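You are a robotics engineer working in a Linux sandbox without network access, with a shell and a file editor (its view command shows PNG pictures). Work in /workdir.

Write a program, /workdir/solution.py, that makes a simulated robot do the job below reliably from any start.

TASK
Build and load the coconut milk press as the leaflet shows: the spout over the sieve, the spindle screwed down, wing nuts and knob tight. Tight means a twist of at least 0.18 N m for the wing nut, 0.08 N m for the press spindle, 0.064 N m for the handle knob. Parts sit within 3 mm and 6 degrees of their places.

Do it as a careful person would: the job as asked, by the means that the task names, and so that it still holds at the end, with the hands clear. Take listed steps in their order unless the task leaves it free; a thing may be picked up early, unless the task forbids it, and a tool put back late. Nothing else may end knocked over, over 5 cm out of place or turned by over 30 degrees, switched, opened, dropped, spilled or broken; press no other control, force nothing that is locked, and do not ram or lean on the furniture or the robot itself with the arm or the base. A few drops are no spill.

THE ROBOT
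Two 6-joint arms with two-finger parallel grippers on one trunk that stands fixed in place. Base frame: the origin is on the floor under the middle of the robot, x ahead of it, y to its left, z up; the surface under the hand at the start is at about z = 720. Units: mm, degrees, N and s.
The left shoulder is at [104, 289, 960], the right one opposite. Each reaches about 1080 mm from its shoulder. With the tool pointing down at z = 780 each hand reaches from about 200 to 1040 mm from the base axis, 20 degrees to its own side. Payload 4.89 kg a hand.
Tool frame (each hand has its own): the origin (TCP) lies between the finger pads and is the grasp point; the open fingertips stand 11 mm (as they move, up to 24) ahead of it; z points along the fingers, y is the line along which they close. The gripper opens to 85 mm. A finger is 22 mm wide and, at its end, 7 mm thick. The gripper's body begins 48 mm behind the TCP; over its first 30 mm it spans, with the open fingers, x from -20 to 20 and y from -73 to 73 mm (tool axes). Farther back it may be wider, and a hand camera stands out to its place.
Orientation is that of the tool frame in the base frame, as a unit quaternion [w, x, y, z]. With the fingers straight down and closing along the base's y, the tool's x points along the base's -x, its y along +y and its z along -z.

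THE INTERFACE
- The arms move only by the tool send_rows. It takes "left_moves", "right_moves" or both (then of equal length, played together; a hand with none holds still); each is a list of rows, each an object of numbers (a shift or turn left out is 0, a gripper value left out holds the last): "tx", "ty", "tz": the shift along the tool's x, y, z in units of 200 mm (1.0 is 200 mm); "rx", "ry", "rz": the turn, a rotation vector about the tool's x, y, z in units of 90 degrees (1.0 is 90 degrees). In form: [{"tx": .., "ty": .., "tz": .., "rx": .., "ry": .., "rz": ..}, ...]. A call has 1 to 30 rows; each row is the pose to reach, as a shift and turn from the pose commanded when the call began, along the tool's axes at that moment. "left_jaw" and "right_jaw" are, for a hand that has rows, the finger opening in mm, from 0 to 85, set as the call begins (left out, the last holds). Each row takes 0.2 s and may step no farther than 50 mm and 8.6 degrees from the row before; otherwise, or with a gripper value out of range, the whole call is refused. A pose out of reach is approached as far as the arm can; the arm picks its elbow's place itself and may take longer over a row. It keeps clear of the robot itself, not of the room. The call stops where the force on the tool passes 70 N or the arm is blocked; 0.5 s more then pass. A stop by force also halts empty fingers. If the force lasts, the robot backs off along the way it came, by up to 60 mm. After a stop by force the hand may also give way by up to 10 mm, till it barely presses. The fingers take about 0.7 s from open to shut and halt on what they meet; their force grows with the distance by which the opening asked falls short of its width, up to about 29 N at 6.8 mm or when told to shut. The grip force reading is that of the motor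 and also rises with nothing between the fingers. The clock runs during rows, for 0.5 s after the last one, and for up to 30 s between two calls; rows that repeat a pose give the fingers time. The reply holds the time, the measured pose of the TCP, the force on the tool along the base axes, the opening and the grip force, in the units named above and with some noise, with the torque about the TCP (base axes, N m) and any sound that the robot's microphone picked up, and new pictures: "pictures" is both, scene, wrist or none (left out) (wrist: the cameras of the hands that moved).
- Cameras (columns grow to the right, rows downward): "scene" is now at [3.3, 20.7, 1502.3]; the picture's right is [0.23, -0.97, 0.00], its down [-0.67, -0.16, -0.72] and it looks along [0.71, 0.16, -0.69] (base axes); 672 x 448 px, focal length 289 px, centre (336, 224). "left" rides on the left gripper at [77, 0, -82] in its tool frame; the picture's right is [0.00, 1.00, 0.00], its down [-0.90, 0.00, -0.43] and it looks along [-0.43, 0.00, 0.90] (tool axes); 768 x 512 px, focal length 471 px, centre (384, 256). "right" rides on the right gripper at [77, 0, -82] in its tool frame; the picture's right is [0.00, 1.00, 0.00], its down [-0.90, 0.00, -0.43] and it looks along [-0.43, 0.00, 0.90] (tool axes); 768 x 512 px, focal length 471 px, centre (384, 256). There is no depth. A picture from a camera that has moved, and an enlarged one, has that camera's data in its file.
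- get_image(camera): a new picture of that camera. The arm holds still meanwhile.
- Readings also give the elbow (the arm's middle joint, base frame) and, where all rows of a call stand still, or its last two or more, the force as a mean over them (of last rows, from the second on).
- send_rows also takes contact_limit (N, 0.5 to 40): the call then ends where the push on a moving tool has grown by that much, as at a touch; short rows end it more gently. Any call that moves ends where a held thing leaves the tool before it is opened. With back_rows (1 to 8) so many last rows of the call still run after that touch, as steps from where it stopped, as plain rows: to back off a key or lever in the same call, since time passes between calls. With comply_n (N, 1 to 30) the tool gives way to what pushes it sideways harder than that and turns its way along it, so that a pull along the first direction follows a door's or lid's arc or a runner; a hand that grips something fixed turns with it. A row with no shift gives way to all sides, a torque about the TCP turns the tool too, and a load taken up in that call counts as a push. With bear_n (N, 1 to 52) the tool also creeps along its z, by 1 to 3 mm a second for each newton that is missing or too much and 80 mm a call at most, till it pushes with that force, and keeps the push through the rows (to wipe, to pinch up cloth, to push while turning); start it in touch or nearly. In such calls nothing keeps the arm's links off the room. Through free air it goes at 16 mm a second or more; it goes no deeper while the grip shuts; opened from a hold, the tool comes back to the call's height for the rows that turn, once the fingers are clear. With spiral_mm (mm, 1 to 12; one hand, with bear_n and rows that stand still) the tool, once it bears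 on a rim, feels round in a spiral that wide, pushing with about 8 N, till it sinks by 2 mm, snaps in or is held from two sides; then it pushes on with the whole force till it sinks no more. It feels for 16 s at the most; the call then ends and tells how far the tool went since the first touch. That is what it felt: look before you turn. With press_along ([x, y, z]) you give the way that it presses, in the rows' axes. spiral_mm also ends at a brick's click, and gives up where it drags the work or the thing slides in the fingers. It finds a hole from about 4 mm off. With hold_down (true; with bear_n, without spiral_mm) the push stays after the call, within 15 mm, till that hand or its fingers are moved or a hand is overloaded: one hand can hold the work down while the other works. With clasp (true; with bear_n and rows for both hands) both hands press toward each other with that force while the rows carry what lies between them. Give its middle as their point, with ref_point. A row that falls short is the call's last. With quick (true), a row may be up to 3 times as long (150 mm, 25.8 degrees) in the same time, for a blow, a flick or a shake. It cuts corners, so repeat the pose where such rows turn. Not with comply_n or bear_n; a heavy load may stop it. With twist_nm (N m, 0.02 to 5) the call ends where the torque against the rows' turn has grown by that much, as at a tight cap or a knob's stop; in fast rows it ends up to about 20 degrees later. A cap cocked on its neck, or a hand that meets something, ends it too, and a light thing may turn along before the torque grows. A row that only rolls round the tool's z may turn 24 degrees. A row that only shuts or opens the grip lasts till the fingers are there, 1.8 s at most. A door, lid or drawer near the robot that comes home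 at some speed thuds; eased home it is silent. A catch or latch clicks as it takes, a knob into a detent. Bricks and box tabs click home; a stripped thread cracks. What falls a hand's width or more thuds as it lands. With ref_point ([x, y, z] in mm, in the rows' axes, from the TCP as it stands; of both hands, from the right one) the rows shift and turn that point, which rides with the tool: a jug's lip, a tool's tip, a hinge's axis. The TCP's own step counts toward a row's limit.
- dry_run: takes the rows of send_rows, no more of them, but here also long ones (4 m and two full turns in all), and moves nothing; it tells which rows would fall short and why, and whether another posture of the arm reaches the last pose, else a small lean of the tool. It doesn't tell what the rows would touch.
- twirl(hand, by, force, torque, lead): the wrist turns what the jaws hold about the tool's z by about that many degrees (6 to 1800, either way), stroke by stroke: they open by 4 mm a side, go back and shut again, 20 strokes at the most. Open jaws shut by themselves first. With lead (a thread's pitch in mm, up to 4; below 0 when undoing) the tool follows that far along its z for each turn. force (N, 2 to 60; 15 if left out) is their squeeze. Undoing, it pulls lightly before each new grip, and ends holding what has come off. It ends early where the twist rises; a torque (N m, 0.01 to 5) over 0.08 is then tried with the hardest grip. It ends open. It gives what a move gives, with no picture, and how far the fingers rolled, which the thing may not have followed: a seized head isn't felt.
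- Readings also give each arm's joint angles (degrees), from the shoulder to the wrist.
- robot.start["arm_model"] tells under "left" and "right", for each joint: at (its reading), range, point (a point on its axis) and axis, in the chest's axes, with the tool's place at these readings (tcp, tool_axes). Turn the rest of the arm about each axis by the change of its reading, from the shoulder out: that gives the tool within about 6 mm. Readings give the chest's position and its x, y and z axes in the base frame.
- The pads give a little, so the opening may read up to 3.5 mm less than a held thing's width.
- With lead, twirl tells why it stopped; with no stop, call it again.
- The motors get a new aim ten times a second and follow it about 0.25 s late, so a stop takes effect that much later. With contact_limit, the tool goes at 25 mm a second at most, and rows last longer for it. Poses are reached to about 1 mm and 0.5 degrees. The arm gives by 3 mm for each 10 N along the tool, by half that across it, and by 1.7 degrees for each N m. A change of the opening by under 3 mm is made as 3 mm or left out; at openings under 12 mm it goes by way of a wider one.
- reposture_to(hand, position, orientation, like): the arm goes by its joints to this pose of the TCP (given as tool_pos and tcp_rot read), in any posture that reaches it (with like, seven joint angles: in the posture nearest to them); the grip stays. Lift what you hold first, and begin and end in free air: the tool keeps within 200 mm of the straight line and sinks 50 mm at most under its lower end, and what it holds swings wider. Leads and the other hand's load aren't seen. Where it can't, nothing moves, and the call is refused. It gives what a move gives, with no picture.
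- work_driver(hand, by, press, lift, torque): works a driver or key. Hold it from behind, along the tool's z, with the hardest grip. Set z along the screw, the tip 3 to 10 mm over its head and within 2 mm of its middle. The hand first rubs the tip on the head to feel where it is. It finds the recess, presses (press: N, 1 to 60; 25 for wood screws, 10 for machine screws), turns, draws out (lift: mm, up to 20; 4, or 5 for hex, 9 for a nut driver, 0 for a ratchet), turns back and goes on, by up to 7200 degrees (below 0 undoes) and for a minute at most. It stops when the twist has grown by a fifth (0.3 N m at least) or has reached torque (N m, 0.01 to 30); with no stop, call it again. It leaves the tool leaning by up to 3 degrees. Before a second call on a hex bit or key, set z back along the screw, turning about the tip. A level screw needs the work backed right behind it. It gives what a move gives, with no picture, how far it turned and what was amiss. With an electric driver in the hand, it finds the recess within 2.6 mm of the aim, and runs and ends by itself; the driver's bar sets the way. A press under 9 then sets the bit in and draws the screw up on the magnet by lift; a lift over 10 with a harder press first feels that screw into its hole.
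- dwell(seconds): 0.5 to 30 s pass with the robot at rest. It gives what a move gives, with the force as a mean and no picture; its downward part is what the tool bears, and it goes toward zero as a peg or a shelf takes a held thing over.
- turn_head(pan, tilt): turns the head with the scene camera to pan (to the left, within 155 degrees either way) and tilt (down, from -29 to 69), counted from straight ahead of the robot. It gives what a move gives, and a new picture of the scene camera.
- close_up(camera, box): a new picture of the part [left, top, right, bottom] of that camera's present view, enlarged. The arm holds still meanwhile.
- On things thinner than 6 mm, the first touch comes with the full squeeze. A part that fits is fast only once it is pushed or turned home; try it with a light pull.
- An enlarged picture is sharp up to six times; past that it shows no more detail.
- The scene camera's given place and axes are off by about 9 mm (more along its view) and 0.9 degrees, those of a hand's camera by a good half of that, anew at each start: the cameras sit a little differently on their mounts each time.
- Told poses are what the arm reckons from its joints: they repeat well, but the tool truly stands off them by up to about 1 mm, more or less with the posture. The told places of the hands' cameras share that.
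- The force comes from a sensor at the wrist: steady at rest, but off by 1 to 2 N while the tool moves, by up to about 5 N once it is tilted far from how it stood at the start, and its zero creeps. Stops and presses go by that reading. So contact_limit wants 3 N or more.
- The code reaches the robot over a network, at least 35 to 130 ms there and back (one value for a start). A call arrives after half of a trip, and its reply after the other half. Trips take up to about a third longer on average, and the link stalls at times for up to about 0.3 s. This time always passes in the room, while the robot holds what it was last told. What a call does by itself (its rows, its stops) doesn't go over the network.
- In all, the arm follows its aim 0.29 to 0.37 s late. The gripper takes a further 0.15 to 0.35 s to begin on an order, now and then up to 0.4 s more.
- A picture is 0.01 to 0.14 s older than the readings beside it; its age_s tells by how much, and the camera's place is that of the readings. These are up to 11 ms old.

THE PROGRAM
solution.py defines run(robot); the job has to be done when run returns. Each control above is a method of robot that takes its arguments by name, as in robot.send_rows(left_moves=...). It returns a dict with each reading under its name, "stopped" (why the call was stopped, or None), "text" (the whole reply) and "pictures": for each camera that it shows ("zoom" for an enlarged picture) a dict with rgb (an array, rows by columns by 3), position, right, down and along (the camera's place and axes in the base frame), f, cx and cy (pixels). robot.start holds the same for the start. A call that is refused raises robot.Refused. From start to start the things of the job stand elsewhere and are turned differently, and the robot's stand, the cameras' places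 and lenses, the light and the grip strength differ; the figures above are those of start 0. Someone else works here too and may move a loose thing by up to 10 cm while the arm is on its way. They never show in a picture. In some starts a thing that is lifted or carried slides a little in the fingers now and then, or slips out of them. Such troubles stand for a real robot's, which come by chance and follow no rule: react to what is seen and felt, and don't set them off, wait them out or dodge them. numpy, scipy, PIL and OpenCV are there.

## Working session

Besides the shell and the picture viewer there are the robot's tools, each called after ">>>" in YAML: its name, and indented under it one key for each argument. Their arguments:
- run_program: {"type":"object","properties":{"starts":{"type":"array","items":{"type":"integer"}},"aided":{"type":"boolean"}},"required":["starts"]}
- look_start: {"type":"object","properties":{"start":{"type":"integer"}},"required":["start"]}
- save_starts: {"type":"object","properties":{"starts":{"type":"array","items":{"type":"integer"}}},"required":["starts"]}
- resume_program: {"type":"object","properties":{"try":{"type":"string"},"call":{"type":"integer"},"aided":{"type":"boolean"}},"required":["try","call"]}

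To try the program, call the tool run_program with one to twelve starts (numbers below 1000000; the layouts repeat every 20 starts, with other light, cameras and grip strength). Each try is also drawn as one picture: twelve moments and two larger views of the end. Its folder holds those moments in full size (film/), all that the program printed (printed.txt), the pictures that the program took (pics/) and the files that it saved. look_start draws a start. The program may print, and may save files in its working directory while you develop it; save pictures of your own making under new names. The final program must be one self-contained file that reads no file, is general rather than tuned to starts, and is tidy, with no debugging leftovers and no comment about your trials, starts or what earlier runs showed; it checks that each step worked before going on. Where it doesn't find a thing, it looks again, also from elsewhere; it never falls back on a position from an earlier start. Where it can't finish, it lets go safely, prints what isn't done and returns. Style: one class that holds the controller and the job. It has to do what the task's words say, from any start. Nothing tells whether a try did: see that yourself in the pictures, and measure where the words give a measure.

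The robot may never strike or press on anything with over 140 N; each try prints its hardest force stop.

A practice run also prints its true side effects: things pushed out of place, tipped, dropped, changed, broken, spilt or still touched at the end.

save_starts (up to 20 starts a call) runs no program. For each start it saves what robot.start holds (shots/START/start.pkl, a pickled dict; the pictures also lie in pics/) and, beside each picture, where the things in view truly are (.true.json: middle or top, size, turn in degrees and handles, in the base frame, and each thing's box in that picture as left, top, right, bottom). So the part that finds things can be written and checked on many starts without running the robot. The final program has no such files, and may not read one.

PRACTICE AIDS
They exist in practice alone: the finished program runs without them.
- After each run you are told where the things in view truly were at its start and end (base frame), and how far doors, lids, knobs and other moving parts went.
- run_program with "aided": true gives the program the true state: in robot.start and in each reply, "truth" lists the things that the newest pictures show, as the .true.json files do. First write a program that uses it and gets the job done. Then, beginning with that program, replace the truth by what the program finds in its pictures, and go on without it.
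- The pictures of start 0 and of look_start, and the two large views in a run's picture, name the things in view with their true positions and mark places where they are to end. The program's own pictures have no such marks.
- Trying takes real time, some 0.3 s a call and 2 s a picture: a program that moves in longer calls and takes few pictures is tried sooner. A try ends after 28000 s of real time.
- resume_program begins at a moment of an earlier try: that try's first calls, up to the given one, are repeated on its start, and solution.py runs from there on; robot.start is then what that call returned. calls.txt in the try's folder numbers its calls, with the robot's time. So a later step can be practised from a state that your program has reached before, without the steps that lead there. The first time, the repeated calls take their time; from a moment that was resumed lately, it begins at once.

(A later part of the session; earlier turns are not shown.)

View /workdir/v/a.png

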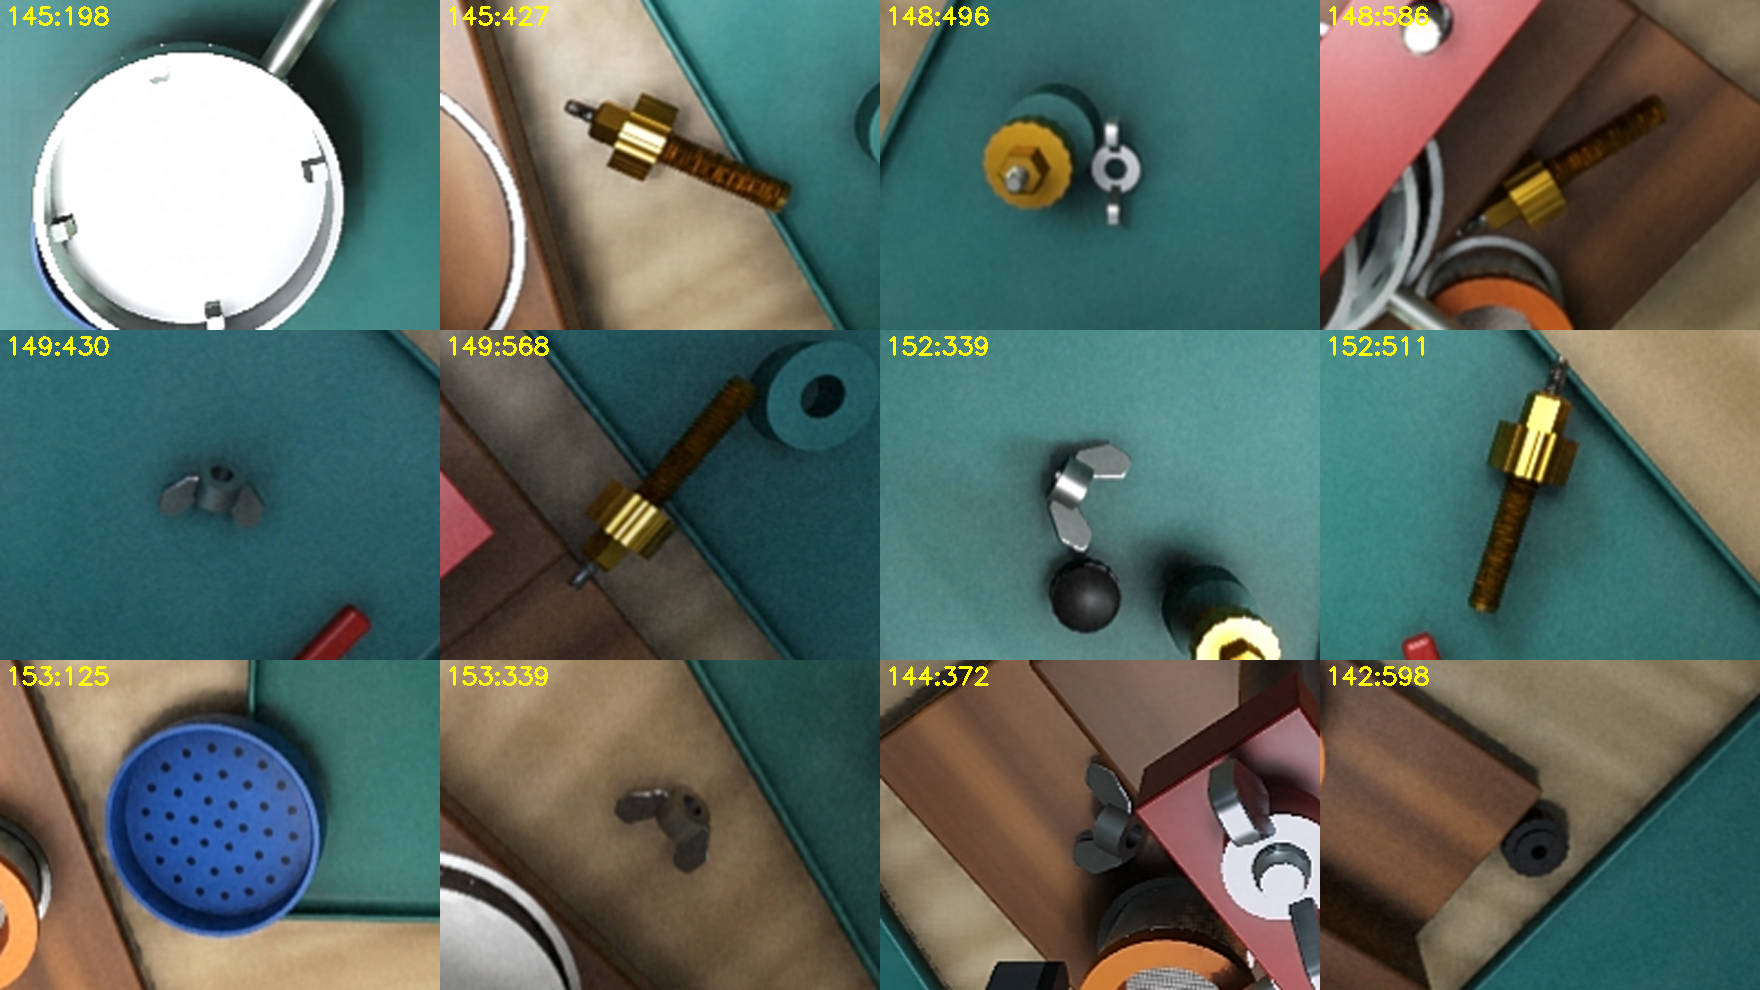

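```bash
cd /workdir; f(){ echo "== $1 $2"; awk -v a=$2 -v b=$3 '$1>=a && $1<=b' runs/$1/log.txt | grep "found\|measure \|!! fetch" | cut -c1-190 | sed 's/  */ /g; s/ TRUE.*tilt/ T/' | head -$4; }; f 044_start145 175 330 9; f 044_start145 418 600 9; f 044_start148 577 730 7; f 044_start149 559 700 6; f 044_start152 508 670 9; f 044_start153 108 240 9; f 044_start148 490 520 4;  f 044_start148 339 430 12
```

```text
== 044_start145 175
 179 391.4 found drip pan rest 0 (824.1 426.6 724.0 y-109.8 t0.0) margin 0.10 T 0
 181 397.9 measure drip pan exp (824.1 426.6 724.0 y-109.8 t0.0) got (830.5 427.1 724.0 y-112.6 t0.0) sup 0.27 T 0
 181 397.9 !! fetch it is not where it was seen
 190 418.4 found drip pan rest 0 (845.2 419.1 724.0 y-110.4 t0.0) margin 0.09 T 0
 190 418.4 !! fetch no hand can get at it
 214 476.3 found drip pan rest 26 (989.2 40.6 720.1 y10.0 t9.9) margin 0.22 T 0
 214 476.3 !! fetch no hand can get at it
 238 566.0 found drip pan rest 26 (996.7 6.9 720.2 y8.6 t8.8) margin 0.25 T 0
 238 566.0 !! fetch no hand can get at it
== 044_start145 418
 435 1114.2 found press spindle rest 0 (959.0 267.2 720.0 y12.6 t0.0) margin 0.01 T 95
 438 1124.3 measure press spindle exp (959.0 267.2 720.0 y12.6 t0.0) got (956.2 262.9 720.0 y14.8 t0.0) sup 0.10 T 95
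 438 1124.3 !! fetch it is not where it was seen
 462 1183.4 found press spindle rest 80 (783.7 11.7 719.7 y34.3 t13.5) margin 0.37 T 95
 462 1183.4 !! fetch no hand can get at it
 484 1266.7 found press spindle rest 80 (996.0 394.0 720.1 y104.6 t5.9) margin 0.18 T 95
 487 1304.8 measure press spindle FALLEN80 exp (996.0 394.0 720.1 y104.6 t5.9) got (1001.4 390.4 718.8 y100.8 t14.1) sup 0.30 T 95
 487 1304.8 !! fetch it is not where it was seen
 511 1364.2 found press spindle rest 80 (1009.3 316.6 719.9 y104.0 t0.7) margin 0.02 T 95
== 044_start148 577
 596 1325.7 found press spindle rest 80 (738.0 152.1 722.5 y73.2 t2.3) margin 0.13 T 80
 598 1361.7 measure press spindle FALLEN80 exp (738.0 152.1 722.5 y73.2 t2.3) got (740.4 142.6 720.9 y74.0 t14.5) sup 0.10 T 80
 598 1361.7 !! fetch it is not where it was seen
 619 1412.6 found press spindle rest 80 (1038.7 -112.8 719.5 y92.9 t7.9) margin 0.10 T 80
 619 1412.6 !! fetch no hand can get at it
 639 1490.1 found press spindle rest 80 (1038.0 -173.2 720.1 y95.3 t5.3) margin 0.12 T 80
 639 1490.1 !! fetch no hand can get at it
== 044_start149 559
 578 1208.8 found press spindle rest 80 (803.1 -136.1 719.9 y104.6 t10.3) margin 0.27 T 91
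 578 1208.8 !! fetch no hand can get at it
 598 1285.3 found press spindle rest 80 (644.5 -262.8 719.8 y-89.8 t8.2) margin 0.02 T 91
 598 1285.3 !! fetch no hand can get at it
 618 1361.7 found press spindle rest 80 (786.8 -132.4 721.2 y-6.4 t5.4) margin 0.04 T 91
 618 1361.7 !! fetch no hand can get at it
== 044_start152 508
 527 1042.3 found press spindle rest 80 (918.9 -292.9 723.9 y23.9 t9.1) margin 0.35 T 90
 527 1042.3 !! fetch no hand can get at it
 547 1119.8 found press spindle rest 80 (760.0 39.9 719.8 y82.1 t8.0) margin 0.17 T 90
 547 1119.8 !! fetch no hand can get at it
 567 1197.0 found press spindle rest 80 (948.9 -159.8 719.7 y-99.7 t0.2) margin 0.07 T 90
 570 1234.9 measure press spindle FALLEN80 exp (948.9 -159.8 719.7 y-99.7 t0.2) got (944.7 -159.0 724.8 y-101.1 t4.5) sup 0.18 T 90
 570 1234.9 !! fetch it is not where it was seen
 591 1286.0 found press spindle rest 80 (639.7 238.8 720.0 y93.2 t9.4) margin 0.15 T 90
 594 1323.4 measure press spindle FALLEN80 exp (639.7 238.8 720.0 y93.2 t9.4) got (639.4 248.4 717.0 y92.6 t20.5) sup 0.33 T 90
== 044_start153 108
 116 192.6 found strainer dish rest 0 (769.7 103.5 720.0 y-0.0 t0.0) margin 0.06 T 15
 118 196.5 measure strainer dish exp (769.7 103.5 720.0 y-0.0 t0.0) got (769.6 103.6 720.0 y-0.0 t0.0) sup 0.15 T 15
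 118 196.5 !! fetch it is not where it was seen
 141 246.0 found strainer dish rest 15 (770.8 103.2 719.8 y-35.8 t4.7) margin 0.31 T 15
 143 267.4 measure strainer dish FALLEN15 exp (770.8 103.2 719.8 y-35.8 t4.7) got (771.1 97.3 720.6 y-38.9 t7.6) sup 0.22 T 15
 143 267.4 !! fetch it is not where it was seen
 166 317.7 !! fetch it is not to be seen
 174 350.8 found strainer dish rest 0 (770.3 103.4 720.0 y-0.0 t0.0) margin 0.06 T 15
 176 354.5 measure strainer dish exp (770.3 103.4 720.0 y-0.0 t0.0) got (769.9 103.9 720.0 y-0.0 t0.0) sup 0.12 T 15
== 044_start148 490
 492 1077.5 found wing nut rest 0 (778.7 -288.8 724.0 y32.2 t0.0) margin 0.33 T 0
 492 1077.5 !! fetch no hand can get at it
 514 1129.3 !! fetch it is not to be seen
 516 1137.1 found wing nut rest 0 (779.2 -288.8 724.0 y32.3 t0.0) margin 0.33 T 0
== 044_start148 339
 347 733.4 found wooden plunger rest 0 (781.0 -74.0 734.0 y-0.0 t0.0) margin 0.24 T 9
 347 733.4 !! fetch no hand can get at it
 353 753.5 found wooden plunger rest 0 (790.1 -60.4 734.0 y-0.0 t0.0) margin 0.18 T 9
 353 753.5 !! fetch no hand can get at it
 367 793.9 found wooden plunger rest 0 (764.1 -55.3 734.0 y-0.0 t0.0) margin 0.11 T 9
 367 793.9 !! fetch no hand can get at it
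 391 862.0 found wooden plunger rest 12 (735.7 -241.8 724.3 y-78.6 t3.1) margin 0.31 T 9
 393 897.3 measure wooden plunger FALLEN12 exp (735.7 -241.8 724.3 y-78.6 t3.1) got (736.1 -242.0 723.1 y-76.6 t3.6) sup 0.71 T 9
 399 909.1 measure wooden plunger FALLEN0 exp (691.3 -261.0 753.9 y11.2 t0.1) got (691.0 -261.0 753.8 y11.2 t0.8) sup 0.62 T 0
 405 920.3 found wooden plunger rest 0 (692.1 -260.2 724.0 y-0.0 t0.0) margin 0.34 T 0
 407 925.3 measure wooden plunger exp (692.1 -260.2 724.0 y-0.0 t0.0) got (692.1 -260.9 724.8 y-0.0 t0.2) sup 0.79 T 0
 413 935.3 measure wooden plunger exp (871.8 -51.4 878.8 y9.5 t0.5) got (871.7 -50.9 878.8 y9.5 t0.5) sup 0.52 T 1
```

>>> save_starts:
  starts: [142,144,145,147,148,149,151,152,153,154,157]

```text
shots/142: start.pkl, pics/000_scene.true.json, pics/000_right.true.json, pics/000_left.true.json
shots/144: start.pkl, pics/000_scene.true.json, pics/000_right.true.json, pics/000_left.true.json
shots/145: start.pkl, pics/000_scene.true.json, pics/000_right.true.json, pics/000_left.true.json
shots/147: start.pkl, pics/000_scene.true.json, pics/000_right.true.json, pics/000_left.true.json
shots/148: start.pkl, pics/000_scene.true.json, pics/000_right.true.json, pics/000_left.true.json
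shots/149: start.pkl, pics/000_scene.true.json, pics/000_right.true.json, pics/000_left.true.json
shots/151: start.pkl, pics/000_scene.true.json, pics/000_right.true.json, pics/000_left.true.json
shots/152: start.pkl, pics/000_scene.true.json, pics/000_right.true.json, pics/000_left.true.json
shots/153: start.pkl, pics/000_scene.true.json, pics/000_right.true.json, pics/000_left.true.json
shots/154: start.pkl, pics/000_scene.true.json, pics/000_right.true.json, pics/000_left.true.json
shots/157: start.pkl, pics/000_scene.true.json, pics/000_right.true.json, pics/000_left.true.json
```

```bash
cd /workdir; sed -n '172,178p' runs/044_start145/calls.txt | cut -c1-200; awk '$1>=172 && $1<=176' runs/044_start145/log.txt | cut -c1-150; grep -n "mount" runs/044_start145/log.txt; cat dev/t_plan.py | head -40
```

```text
172 377.5 s send_rows
173 379.4 s send_rows
174 381.0 s send_rows
175 383.6 s send_rows
176 385.6 s send_rows
177 385.7 s get_image
178 391.4 s send_rows
 172  377.5    > l 6 {'contact_limit': 9} [774.7 555.9 785.5] j7=51 w=4.1 F[-0.1 -0.4 -1.5] T[0.07 0.03 0.01] 
 172  377.5  PUT_IN left drip pan
 173  379.4   > l 5  [790.4 469.0 830.2] j7=35 w=4.1 F[-0.2 0.6 -2.0] T[-0.06 0.01 0.01] 
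 174  381.0   > l 4 {'left_jaw': 17.0} [811.6 352.7 834.3] j7=12 w=16.8 F[0.1 0.7 -0.3] T[-0.11 0.04 0.00] 
 174  381.0   !! put_in it slipped out of the fingers
 174  381.0  !! do it slipped out of the fingers
 174  381.0 CLEAR_HANDS
 175  383.6  > l 9 {'contact_limit': 9} [811.6 352.4 873.9] j7=12 w=16.8 F[0.6 0.1 -0.5] T[-0.02 0.07 -0.01] 
 175  383.6 DO drip pan
 175  383.6  FETCH drip pan
 175  383.6   FIND
 175  383.6    SURVEY left
 176  385.6     > l 6 {'left_jaw': 85.0} [712.7 465.7 1030.3] j7=0 w=85.2 F[-0.1 0.9 -0.2] T[-0.14 -0.02 0.01] 
24:  15   27.8 mount [-0.15 3.68 3.39] [0.04 -0.56 0.70]
43:  28   52.9 mount [2.17 -1.35 3.25] [-0.09 -0.10 -0.19]
import time,pickle,sys,glob,json
exec(''.join(open(f'/workdir/dev/src/{k}.py').read() for k in 'abcde'))
NM={'catch beaker':BEAKER,'milk sieve':SIEVE,'drip pan':PAN,'strainer dish':DISH,'press cylinder':CYLINDER,'coconut bundle':BUNDLE,'wooden plunger':PLUNGER,'cross beam':BEAM,'turning handle':HANDLE,'wing nut':NUT,'press spindle':SPINDLE,'handle knob':KNOB}
def truth(s):
    T={}
    for f in glob.glob(f'/workdir/shots/{s}/pics/*.true.json'):
        t=json.load(open(f)); t=t['things'] if isinstance(t,dict) else t
        for x in t: T[x['name'],tuple(x['centre']) if x['name']=='wing nut' else 0]=x
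    f=glob.glob(f'/workdir/runs/02[23]_start{s+20}/log.pkl')
    if f:
        for e in pickle.load(open(f[0],'rb')):
            for x in e['truth']: T.setdefault((x['name'],tuple(x['centre']) if x['name']=='wing nut' else 0),x)
    return list(T.values())
def tp(t):
    P=level(*t['centre'][:2],724 if t['foot_top_z'][0]>722 else 720,t['yaw'])
    return P@level(0,{'drip pan':17,'press stand':40}.get(t['name'],0))
def world(s):
    B=PressBuilder(Record(start=pickle.load(open(f'/workdir/shots/{s}/start.pkl','rb'))))
    for t in truth(s):
        if t['name']=='press stand': B.stand=tp(t)
        elif 'tray' in t['name'] and 'teal' in t['name']: B.trays['left' if 'press' in t['name'] else 'right']=level(*t['centre'][:2],720,t['yaw'])
        elif t['name'] in NM: B.loose.append(Record(part=NM[t['name']],pose=tp(t)))
        if t['name']=='press spindle': B.holder=tp(t)
    if 'right' not in B.trays: B.trays['right']=level(*B.holder[:2,3],720,yaw_of(B.holder))@level(85,5)
    return B
if __name__=='__main__':
  for s in [int(a) for a in sys.argv[1:]] or range(20):
    B=world(s); out=[]; t0=time.time()
    for st in STEPS:
        part=st.part; th=[t for t in B.loose if t.part is part]
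        turns=[level(yaw=y) for y in range(0,360,60 if part is HANDLE else 15 if part is NUT else part.period or 15)]
        txt=st.name.split()[-1][:4]+':'
        if th:
            th=th[0]; places=[B.seat_of(st)@t for t in turns]
            for arm in (B.arms[part.hand],B.other(B.arms[part.hand])):
                pl=plan_carry(arm,part,part.grip,th.pose,places,B.obstacles(th))
                if pl: break
            if pl:
                h=pl[0]; txt+=('' if arm.name==part.hand else arm.name[0].upper())+'%d'%round(-np.degrees(np.arcsin(h[2,0])))+('o' if part is BEAM and abs(h[0,3])>30 else '')
            else:
```

```bash
cd /workdir; ls; wc -l dev/src/*.py; cat build.sh; ls runs | tail -20
```

```text
__pycache__
build.sh
dev
last.sh
lg.sh
pics
runs
shots
solution.py
start0
tl.py
v
   87 dev/src/a.py
  302 dev/src/b.py
  230 dev/src/c.py
  136 dev/src/d.py
  720 dev/src/e.py
 1475 total
cd /workdir; cat dev/src/[a-e].py > solution.py; if [ "$1" != final ]; then cat dev/wrap.py >> solution.py; fi; python3 -m py_compile solution.py && wc -l solution.py
042_start141
042_start143
042_start146
042_start150
042_start155
042_start157
042_start159
042_start88
043_start142
043_start144
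043_start145
043_start147
043_start151
043_start157
044_start145
044_start148
044_start149
044_start152
044_start153
044_start154
```

```bash
cd /workdir; cat dev/src/a.py dev/src/b.py
```

```text
"""Builds and loads the coconut milk press.

Every part is found by fitting a model of its edges to pictures of the hand cameras, measured again in
the fingers, set down under a force limit and checked in a further picture. Threads are turned until
the wrist feels the twist asked for. Units: mm, degrees, N; poses are 4 x 4 matrices in the base frame,
and a point of a picture is the complex number column + row * 1j.
"""
import itertools
from types import SimpleNamespace as Record

import cv2
import numpy as np
from numpy.linalg import inv, norm
from scipy.optimize import least_squares
from scipy.spatial import cKDTree
from scipy.spatial.transform import Rotation

TABLE = 720.0
TRAY_FLOOR = 4.0
UP = np.array([0.0, 0.0, 1.0])
BOTH = (-1, 1)
SIDES = {'left': 1, 'right': -1}


# ---------------------------------------------------------------------------------------------- poses

def unit(vector):
    return vector / norm(vector)


def wrap(angle, period=360.0):
    return (angle + period / 2) % period - period / 2


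def sine(angle):
    return np.sin(np.radians(angle))


def frame(position=(0, 0, 0), turn=(0, 0, 0)):
    """The pose with this position and rotation vector."""
    pose = np.eye(4)
    pose[:3, :3] = Rotation.from_rotvec(turn, degrees=True).as_matrix()
    pose[:3, 3] = position
    return pose


def level(x=0.0, y=0.0, z=0.0, yaw=0.0):
    return frame((x, y, z), (0, 0, yaw))


def raised(pose, height):
    return level(z=height) @ pose


def turn_of(pose):
    return Rotation.from_matrix(pose[:3, :3]).as_rotvec(degrees=True)


def yaw_of(pose):
    return np.degrees(np.arctan2(-pose[0, 1], pose[1, 1]))


def tilt_of(pose):
    return np.degrees(np.arccos(np.clip(pose[2, 2], -1, 1)))


def on_table(pose):
    return level(*pose[:2, 3], TABLE, yaw_of(pose))


def apart(one, other):
    """The level distance between two poses."""
    return norm(one[:2, 3] - other[:2, 3])


def carry(pose, points):
    return points @ pose[:3, :3].T + pose[:3, 3]


def lattice(*axes):
    return np.array(np.meshgrid(*axes, indexing='ij'), float).reshape(len(axes), -1).T


def ticks(half_range, step):
    return np.arange(-(half_range // step), half_range // step + 1) * step


# --------------------------------------------------------------------------------------------- shapes
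# Edges are rows of point, tangent, the side from which they show, and how far beside the point they
# show on a round rod. Solids are upright prisms with a rounded rectangle as their outline: rows of x, y,
# yaw, two half lengths, radius, wall, bottom and top.

def ring(radius, z, x=0.0, y=0.0, shows='top'):
    """A level circle that shows from the top, or only on its near or far side."""
    count = int(np.clip(4 * radius, 20, 90))
    angles = (np.arange(count) + 0.5) * 2 * np.pi / count
    outward = np.c_[np.cos(angles), np.sin(angles), np.zeros(count)]
    facing = {'top': 0 * outward + UP, 'near': outward, 'far': -outward}[shows]
    return np.c_[outward * radius + (x, y, z), np.cross(UP, outward), facing, np.zeros(count)]


def line(start, end, facing=UP, beside=0.0, gap=1.3):
    start, end = np.array(start, float), np.array(end, float)
    count = int(np.clip(norm(end - start) / gap, 5, 35))
    shares = (np.arange(count)[:, None] + 0.5) / count
    return np.c_[start + shares * (end - start), np.tile(np.r_[unit(end - start), facing, beside], (count, 1))]


def rod(start, end, radius):
    return np.vstack([line(start, end, beside=side * radius) for side in BOTH])


def band(low, bottom, high, top):
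    """A round body with the radius low at its bottom and high at its top, as it shows lying on its side."""
    sides = np.vstack([line((0, 0, bottom), (0, 0, top), (-1, 0, 0), side, gap=0.7) for side in BOTH])
    sides[:, 9] *= np.interp(sides[:, 2], (bottom, top), (low, high))
    return np.vstack([sides, ring(low, bottom, shows='near'), ring(high, top, shows='near')])


def rectangle(a, b, z, corner=0.0):
    return np.vstack([line((corner - a, s * b, z), (a - corner, s * b, z)) for s in BOTH]
                     + [line((s * a, corner - b, z), (s * a, b - corner, z)) for s in BOTH])


def hexagon(across_flats, z, shows='top'):
    flat = line((across_flats / 2, -0.29 * across_flats, z), (across_flats / 2, 0.29 * across_flats, z),
                UP if shows == 'top' else (1, 0, 0))
    return np.vstack([edges_at(flat, level(yaw=yaw)) for yaw in range(0, 360, 60)])


def edges_at(edges, pose):
    turn = pose[:3, :3].T
    return np.c_[carry(pose, edges[:, :3]), edges[:, 3:6] @ turn, edges[:, 6:9] @ turn, edges[:, 9]]


def outline(edges, eye):
    """The edges with those of rods set where the eye sees them."""
    side, radius = np.cross(edges[:, 3:6], eye - edges[:, :3]), edges[:, 9:]
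    points = edges[:, :3] + radius * side / np.sqrt(((side ** 2).sum(1, keepdims=True) - radius ** 2).clip(1))
    return np.c_[points, edges[:, 3:9], 0 * radius]


def solid(radius, top, a=0.0, b=0.0, x=0.0, y=0.0, wall=1e4, bottom=0.0):
    return np.array([[x, y, 0.0, a, b, radius, wall, bottom, top]])


def solids_at(solids, pose):
    moved = solids.copy()
    moved[:, :2] = carry(pose, solids[:, :3] * (1, 1, 0))[:, :2]
    moved[:, 2] += yaw_of(pose)
    moved[:, 7:] += pose[2, 3]
    return moved


def outside(points, solids):
    """How far each point lies outside the outline of each solid, seen from above."""
    x, y, yaw, a, b, radius = solids.T[:6]
    local = (points[..., :1] - x + 1j * (points[..., 1:2] - y)) * np.exp(-1j * np.radians(yaw))
    dx, dy = abs(local.real) - a, abs(local.imag) - b
    return np.hypot(dx.clip(0), dy.clip(0)) + np.maximum(dx, dy).clip(None, 0) - radius


def clearance(points, solids):
    """How far each point lies from the wall of each solid, outside or inside, seen from above."""
    distance = outside(points, solids)
    return np.maximum(distance, -solids[:, 6] - distance)


def needed_rise(points, solids, beside, above):
    """How far the points have to rise to pass beside or above all solids by these margins."""
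    points = points[points[:, 2] < solids[:, 8].max() + above]
    return np.max(solids[:, 8] + above - points[:, 2:], where=clearance(points, solids) < beside, initial=0.0)


def in_sight(edges, solids, eye):
    """The edges that no solid hides from the eye."""
    shown = np.ones(len(edges), bool)
    points = edges[:, :3]
    for one in solids:
        wall, bottom, top = one[6:]
        heights = np.linspace(np.maximum(points[:, 2], bottom), top, 12)
        rays = points + (eye - points) * ((heights - points[:, 2]) / (eye[2] - points[:, 2]))[..., None]
        distance = outside(rays, one[None])[..., 0]
        shown &= (points[:, 2] > top - 3) | (distance.min(0) > -1) | (distance.max(0) < 1 - wall)
    return edges[shown]


def tip_reach(opening):
    """How far the fingertips stand ahead of the TCP."""
    return np.interp(opening, (0, 12, 25, 40, 56, 70, 85), (24.2, 24.5, 23.9, 22.7, 20.0, 16.6, 11.0))


def block(*bounds):
    return lattice(*(np.linspace(low, high, int((high - low) / 8) + 2) for low, high in bounds))


def finger_points(opening, side):
    tip, pad = tip_reach(opening), opening / 2
    return np.vstack([block((-11, 11), (pad, pad + 7), (tip - 9, tip)),
                      block((-11, 11), (pad, pad + 14), (tip - 39, tip - 9)),
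                      block((-20, 20), (pad + 8, 63 + opening / 8.5), (-90, -15))]) * (1, side, 1)


def hand_points(opening):
    """Points all over the gripper and its camera, in the tool's frame."""
    return np.vstack([finger_points(opening, side) for side in BOTH]
                     + [block((-20, 20), (-45, 45), (-56, -48)), block((-54, 98), (-16, 16), (-98, -83)),
                        block((-38, 38), (-38, 38), (-110, -102)), block((-38, 38), (-38, 38), (-165, -160)),
                        lattice(ticks(56, 14), ticks(56, 14), (-205, -245, -290))])


def grip(width, tips, squeeze=0.0, yaws=range(0, 360, 15), spots=((0, 0),)):
    """A way to hold a part: the height of the fingertips over its foot, the headings that the hand may
    have, and where it may stand, across and along its closing line, from the part's axis."""
    opening = min(width + 10, 85)
    return Record(width=width, tips=tips, squeeze=squeeze, open=opening, spots=spots,
                  stances=[level(yaw=yaw) @ level(*spot) for spot in spots for yaw in yaws],
                  points=np.vstack([hand_points(opening)] + [finger_points(width, side) for side in BOTH]))


def holding(way, lean):
    """The tool's pose over a stance of a grip, leaning about its closing line. Except on a wall, the pads
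    bear near their lower corners, so that they keep a good length of the part."""
    corner = 0.0 if way.spots[0][1] else np.clip(lean / 4, -7, 7)
    height = way.tips + (11 - abs(corner)) * abs(sine(lean)) + 4 * sine(90 - lean)
    return frame((0, 0, height), (0, 180 - lean, 0)) @ level(-corner, 0, 4 - tip_reach(way.width))


def shape(rings, solids, tint, probe, lines=(), period=0, **more):
    """A kind of thing. Its rings are round about its axis; its tint shows on the probe, a circle given as
    radius and height; it looks the same after a turn by period, which is 0 for a round thing."""
    edges, solids = np.vstack([*rings, *lines]), np.vstack(solids)
    hull = np.vstack([edges[:, :3], edges[:, :3] * (1, 1, 0)])
    return Record(**{**dict(rings=np.vstack(rings), edges=edges, solids=solids, hull=hull, tint=tint,
                            probe=ring(*probe)[:, :3], period=period, height=solids[:, 8].max(),
                            core=solids[0, 4] + solids[0, 5],
                            support=0.45, roughness=0.3, mark=None, count=1, entry=0.0, fall=0.0, play=0.0,
                            spare=[], push=None, thread=None, upright=None, rest=np.eye(4),
                            sway=(0, 0, min(period, 180) / 2)), **more})


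def altered(part, **changes):
    return Record(**{**vars(part), **changes})


def fallen(part, tilt, sides=(), way=None, spare=(), **more):
    """A part that leans, or lies and shows these sides, as a shape of its own. Its grip closes along the
    axis of the tilt, rest is the part's pose in its frame, and in_hand is the part as it shows in that grip."""
    way = way or part.grip
    edges = np.vstack([part.edges if part.period == 180 else part.rings, *sides])
    body = edges[:, :3] if sides else part.hull
    rest = frame(turn=(0, tilt, 0)) @ level(z=-way.tips - 6)
    waist = -carry(rest, body)[:, 2].min()
    rest = raised(rest, waist)
    way = grip(way.width, waist - 6, way.squeeze, (0, 180), way.spots[:1])
    return altered(
        part, rings=edges_at(edges, rest), edges=edges_at(edges, rest), hull=carry(rest, body),
        probe=carry(rest, sides[0][:, :3] * UP if sides else part.probe), height=carry(rest, body)[:, 2].max(),
        period=360, mark=None, fall=10, upright=part, rest=rest, sway=(0, 12, 10), grip=way, spare=[way, *spare],
        in_hand=altered(part, edges=np.vstack([part.edges, edges]), upright=part), **more)


def kind(things, part):
    return [thing for thing in things if thing.part is part]


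def thread(pitch, snug, twist, step, opening):
    """A thread of six turns. The running down ends at the twist snug; the tightening goes on by so many
    degrees a step, up to twist (N m). With this opening the fingers swing back clear of the part."""
    return Record(pitch=pitch, turns=6, snug=snug, twist=twist, step=step, open=opening)


# Tints: bounds of log(red / green), log(blue / green) and brightness.
TEAL = ((-2.0, -0.13), (-0.22, 0.25), (20, 256))
WHITE = ((-0.25, 0.15), (-0.25, 0.2), (70, 256))
STEEL = ((-0.4, 0.15), (-0.25, 0.3), (35, 256))
ORANGE = ((0.1, 1.2), (-2.0, -0.08), (60, 256))
BLUE = ((-1.8, -0.1), (0.1, 1.2), (40, 256))
BROWN = ((0.03, 0.8), (-1.0, 0.08), (15, 256))
RED = ((0.12, 2.5), (-0.4, 0.3), (20, 256))
BRASS = ((-0.1, 0.7), (-2.5, 0.03), (25, 256))
BLACK = ((-0.35, 0.25), (-0.25, 0.35), (0, 80))

POSTS = (-88.0, 88.0)
STAND = shape(
    rings=[ring(58.2, 61.6), ring(54.7, 61.6)],
    lines=[ring(27.8, 16.8, y=-96), ring(24.2, 16.8, y=-96), rectangle(115, 60, 55.7)]
    + [line((-112, -139.3, 12.6), (112, -139.3, 12.6))] + [line((s * 115, -137, 12.6), (s * 115, -66, 12.6)) for s in BOTH]
    + [ring(radius, z, x=x) for x in POSTS for radius, z in ((7.1, 164.9), (3.0, 194.9))],
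    solids=[solid(0, 58, 115, 60), solid(0, 14, 115, 40, y=-100), solid(58, 62, wall=3),
            solid(27.5, 17, y=-96, wall=3)]
    + [solid(radius, top, x=x) for x in POSTS for radius, top in ((7, 165), (4, 195))],
    tint=BROWN, probe=(40, 58), period=360, support=0.5)
TRAY = Record(edges=rectangle(137.3, 149.8, 9.5, corner=25),
              solids=np.vstack([solid(12, TRAY_FLOOR - 1, 125.5, 138), solid(12, 12, 125.5, 138, wall=5)]))
HOLDER = solid(16, 22)
LEAFLET = solid(0, 270, 100, 220, x=145)

# entry: how far a part slides into its place; fall: how far over its place it may be let go, where the
# fingers can't follow it in; play: how far it may be set off the middle of what takes it; spare: grips
# to shift it with where the proper one is blocked; push: where shut fingers press to drag it.
BEAKER = shape(
    rings=[ring(27.6, 36), ring(24.15, 36), ring(22.2, 0, shows='near')], solids=[solid(27.6, 36, wall=3.4)],
    tint=WHITE, probe=(25.9, 36), hand='left', entry=3, play=1,
    grip=grip(54, 18, squeeze=49), spare=[grip(6, 22, spots=((0, 25.5),))])
SIEVE = shape(
    rings=[ring(29.1, 21), ring(19.35, 21), ring(29.1, 14.2, shows='near')], solids=[solid(29, 21, wall=9.7)],
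    tint=ORANGE, probe=(24, 21), hand='left', entry=14, fall=4,
    grip=grip(57.6, 12.5, squeeze=52), spare=[grip(12.5, 14, spots=((0, 22.8),))], push=grip(0, 2))
SPOUT = rod((0, -56, 12), (0, -85, 11.2), 5)
PAN = shape(
    rings=[ring(52.1, 26.1), ring(48.8, 26.1)], mark=SPOUT,
    lines=[SPOUT, SPOUT] + [edges_at(rectangle(3.7, 3, 14), level(yaw=yaw) @ level(45)) for yaw in range(45, 360, 90)],
    solids=[solid(52.1, 26, wall=3.3), solid(5, 17, b=15, y=-68, bottom=6)],
    tint=STEEL, probe=(50.5, 26), period=360, sway=(0, 0, 20), support=0.4, hand='left', entry=4, play=1,
    grip=grip(4, 9, yaws=[s * yaw for s in BOTH for yaw in (22, 68, 90, 112, 158)], spots=((0, 50.5), (0, -50.5))))
DISH = shape(
    rings=[ring(40.6, 18.8), ring(38.4, 18.8), ring(40.3, 0, shows='near')], solids=[solid(40.6, 19, wall=2.2)],
    tint=BLUE, probe=(39.5, 19), hand='left', entry=22, fall=18,
    grip=grip(80.8, 12.5, squeeze=74), spare=[grip(3.8, 9, spots=((0, 38.8),))], push=grip(0, 5))
CYLINDER = shape(
    rings=[ring(36.2, 66), ring(33, 66), ring(36.2, 0, shows='near')], solids=[solid(36.2, 66, wall=3.2)],
    tint=STEEL, probe=(34.6, 66), hand='left', entry=17, play=1,
    grip=grip(72, 44, squeeze=65), spare=[grip(5, 50, spots=((0, 33.7),))])
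BUNDLE = shape(
    rings=[ring(27.65, 25.1, shows='far'), ring(27.8, 4.8, shows='near'), ring(6.3, 36.5)],
    solids=[solid(28, 36)], tint=WHITE, probe=(14, 33), support=0.3, roughness=0.9,
    hand='left', entry=66, fall=62, play=2.5, grip=grip(55.6, 16, squeeze=52), push=grip(0, 36))
PLUNGER = shape(
    rings=[ring(32.2, 7.4), ring(10.7, 39.3), ring(31.8, 0, shows='near')], solids=[solid(32, 8), solid(11, 40)],
    tint=BROWN, probe=(24, 7.5), hand='right', entry=30, fall=10,
    grip=grip(22, 28, squeeze=15), push=grip(0, 40))
BEAM = shape(
    rings=[ring(6.55, 15.4)], lines=[rectangle(104.9, 14.9, 15.3)] + [ring(4.7, 15.3, x=x) for x in POSTS],
    solids=[solid(0, 16, 105, 15)], tint=RED, probe=(11, 16), period=180, hand='right', entry=30,
    grip=grip(30, 2.5, yaws=(0, 180), spots=((0, 0), (-50, 0), (50, 0))), spare=[grip(30, 10, yaws=(0, 180))],
    push=grip(0, 16))
NUT = shape(
    rings=[ring(8.55, 9.65), ring(4.3, 9.65)],
    lines=[line((s * x0, t * 1.9, z0), (s * x1, t * 1.9, z1)) for s in BOTH for t in BOTH
           for x0, z0, x1, z1 in ((6.5, 11, 10.5, 19), (11.5, 19.6, 17, 19.6))],
    solids=[solid(8.5, 10), solid(2, 21, a=17, bottom=4)], tint=STEEL, probe=(6.4, 10), period=180, count=2,
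    hand='right', entry=6.5, thread=thread(1.25, snug=0.1, twist=0.3, step=2.5, opening=48),
    grip=grip(16.7, 2, yaws=(0, 180)),
    spare=[grip(4, 11.5, yaws=(0, 180), spots=((-13, 0), (13, 0))), grip(37, 10, yaws=(90, 270))])
SPINDLE = shape(
    rings=[ring(13.6, 58.8), ring(13.6, 45, shows='near'), ring(2, 80.8)],
    lines=[hexagon(13, 68.2), hexagon(10.5, 69.8), hexagon(13, 58.8, shows='near')],
    solids=[solid(13.6, 59, bottom=45), solid(7.4, 70), solid(3, 81)], tint=BRASS, probe=(10.8, 59), period=60,
    hand='right', entry=27.5, thread=thread(1.75, snug=0.08, twist=0.2, step=1.8, opening=37),
    grip=grip(26.8, 46))
HANDLE = shape(
    rings=[ring(14, 10.8)],
    lines=[hexagon(13.6, 10.8)] + [line((s * 57.8, -3, 9), (s * 57.8, 3, 9)) for s in BOTH]
    + [line((s * 17, t * 5.9, 7.8), (s * 54, t * 5.9, 7.8), gap=2.6) for s in BOTH for t in BOTH],
    solids=[solid(14, 11), solid(6, 10, a=52)], tint=RED, probe=(11, 11), period=180, hand='right', entry=22,
    grip=grip(28.2, 2, yaws=(0, 180)),
    spare=[grip(11.4, 4.5, yaws=(0, 180), spots=((-30, 0), (30, 0), (-46, 0), (46, 0)))], push=grip(0, 11))
KNOB = shape(
    rings=[ring(12.6, 13.75), ring(12.9, 1.1, shows='near')], solids=[solid(13, 18)], tint=BLACK, probe=(9, 16),
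    support=0.35, hand='right', entry=5, thread=thread(1.0, snug=0.08, twist=0.16, step=1.5, opening=36),
    grip=grip(25.4, 2), spare=[grip(25.4, 9)], push=grip(0, 18))

FALLEN = [fallen(part, tilt) for part in (BEAKER, SIEVE, PAN, CYLINDER, BUNDLE, PLUNGER, BEAM, HANDLE)
          for tilt in (12, 26)]
FALLEN += [fallen(DISH, 15, way=DISH.spare[0]),
           fallen(BEAKER, 82, [band(22.2, 0, 27.6, 36)]),
           fallen(CYLINDER, 88, [band(36.2, 0, 36.2, 66)]),
           fallen(SPINDLE, 80, [band(5.8, 0, 5.8, 45), band(13.6, 45, 13.6, 58.8), band(7, 58.8, 7, 68),
                                band(2.8, 70, 2.8, 80)], support=0.35,
                  spare=[grip(26.8, 10, yaws=(0, 180)), grip(11.6, 4, yaws=(0, 180), spots=((-24, 0),))])]

# The leaflet's steps: the part, its place in the stand's frame, and the step that it is centred on.
STEPS = [Record(name=name, part=part, place=level(*place), base=base) for name, part, place, base in (
    ('catch beaker', BEAKER, (0, -96, 14), None),
    ('milk sieve', SIEVE, (0, -96, 36), 'catch beaker'),
    ('drip pan', PAN, (0, 0, 58), None),
    ('strainer dish', DISH, (0, 0, 62), 'drip pan'),
    ('press cylinder', CYLINDER, (0, 0, 67), 'strainer dish'),
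    ('coconut bundle', BUNDLE, (0, 0, 67), 'press cylinder'),
    ('plunger', PLUNGER, (0, 0, 103), 'press cylinder'),
    ('cross beam', BEAM, (0, 0, 165), None),
    ('first wing nut', NUT, (POSTS[0], 0, 181), None),
    ('second wing nut', NUT, (POSTS[1], 0, 181), None),
    ('press spindle', SPINDLE, (0, 0, 143.3), 'cross beam'),
    ('turning handle', HANDLE, (0, 0, 202.8), 'press spindle'),
    ('handle knob', KNOB, (0, 0, 214), 'press spindle'))]
```

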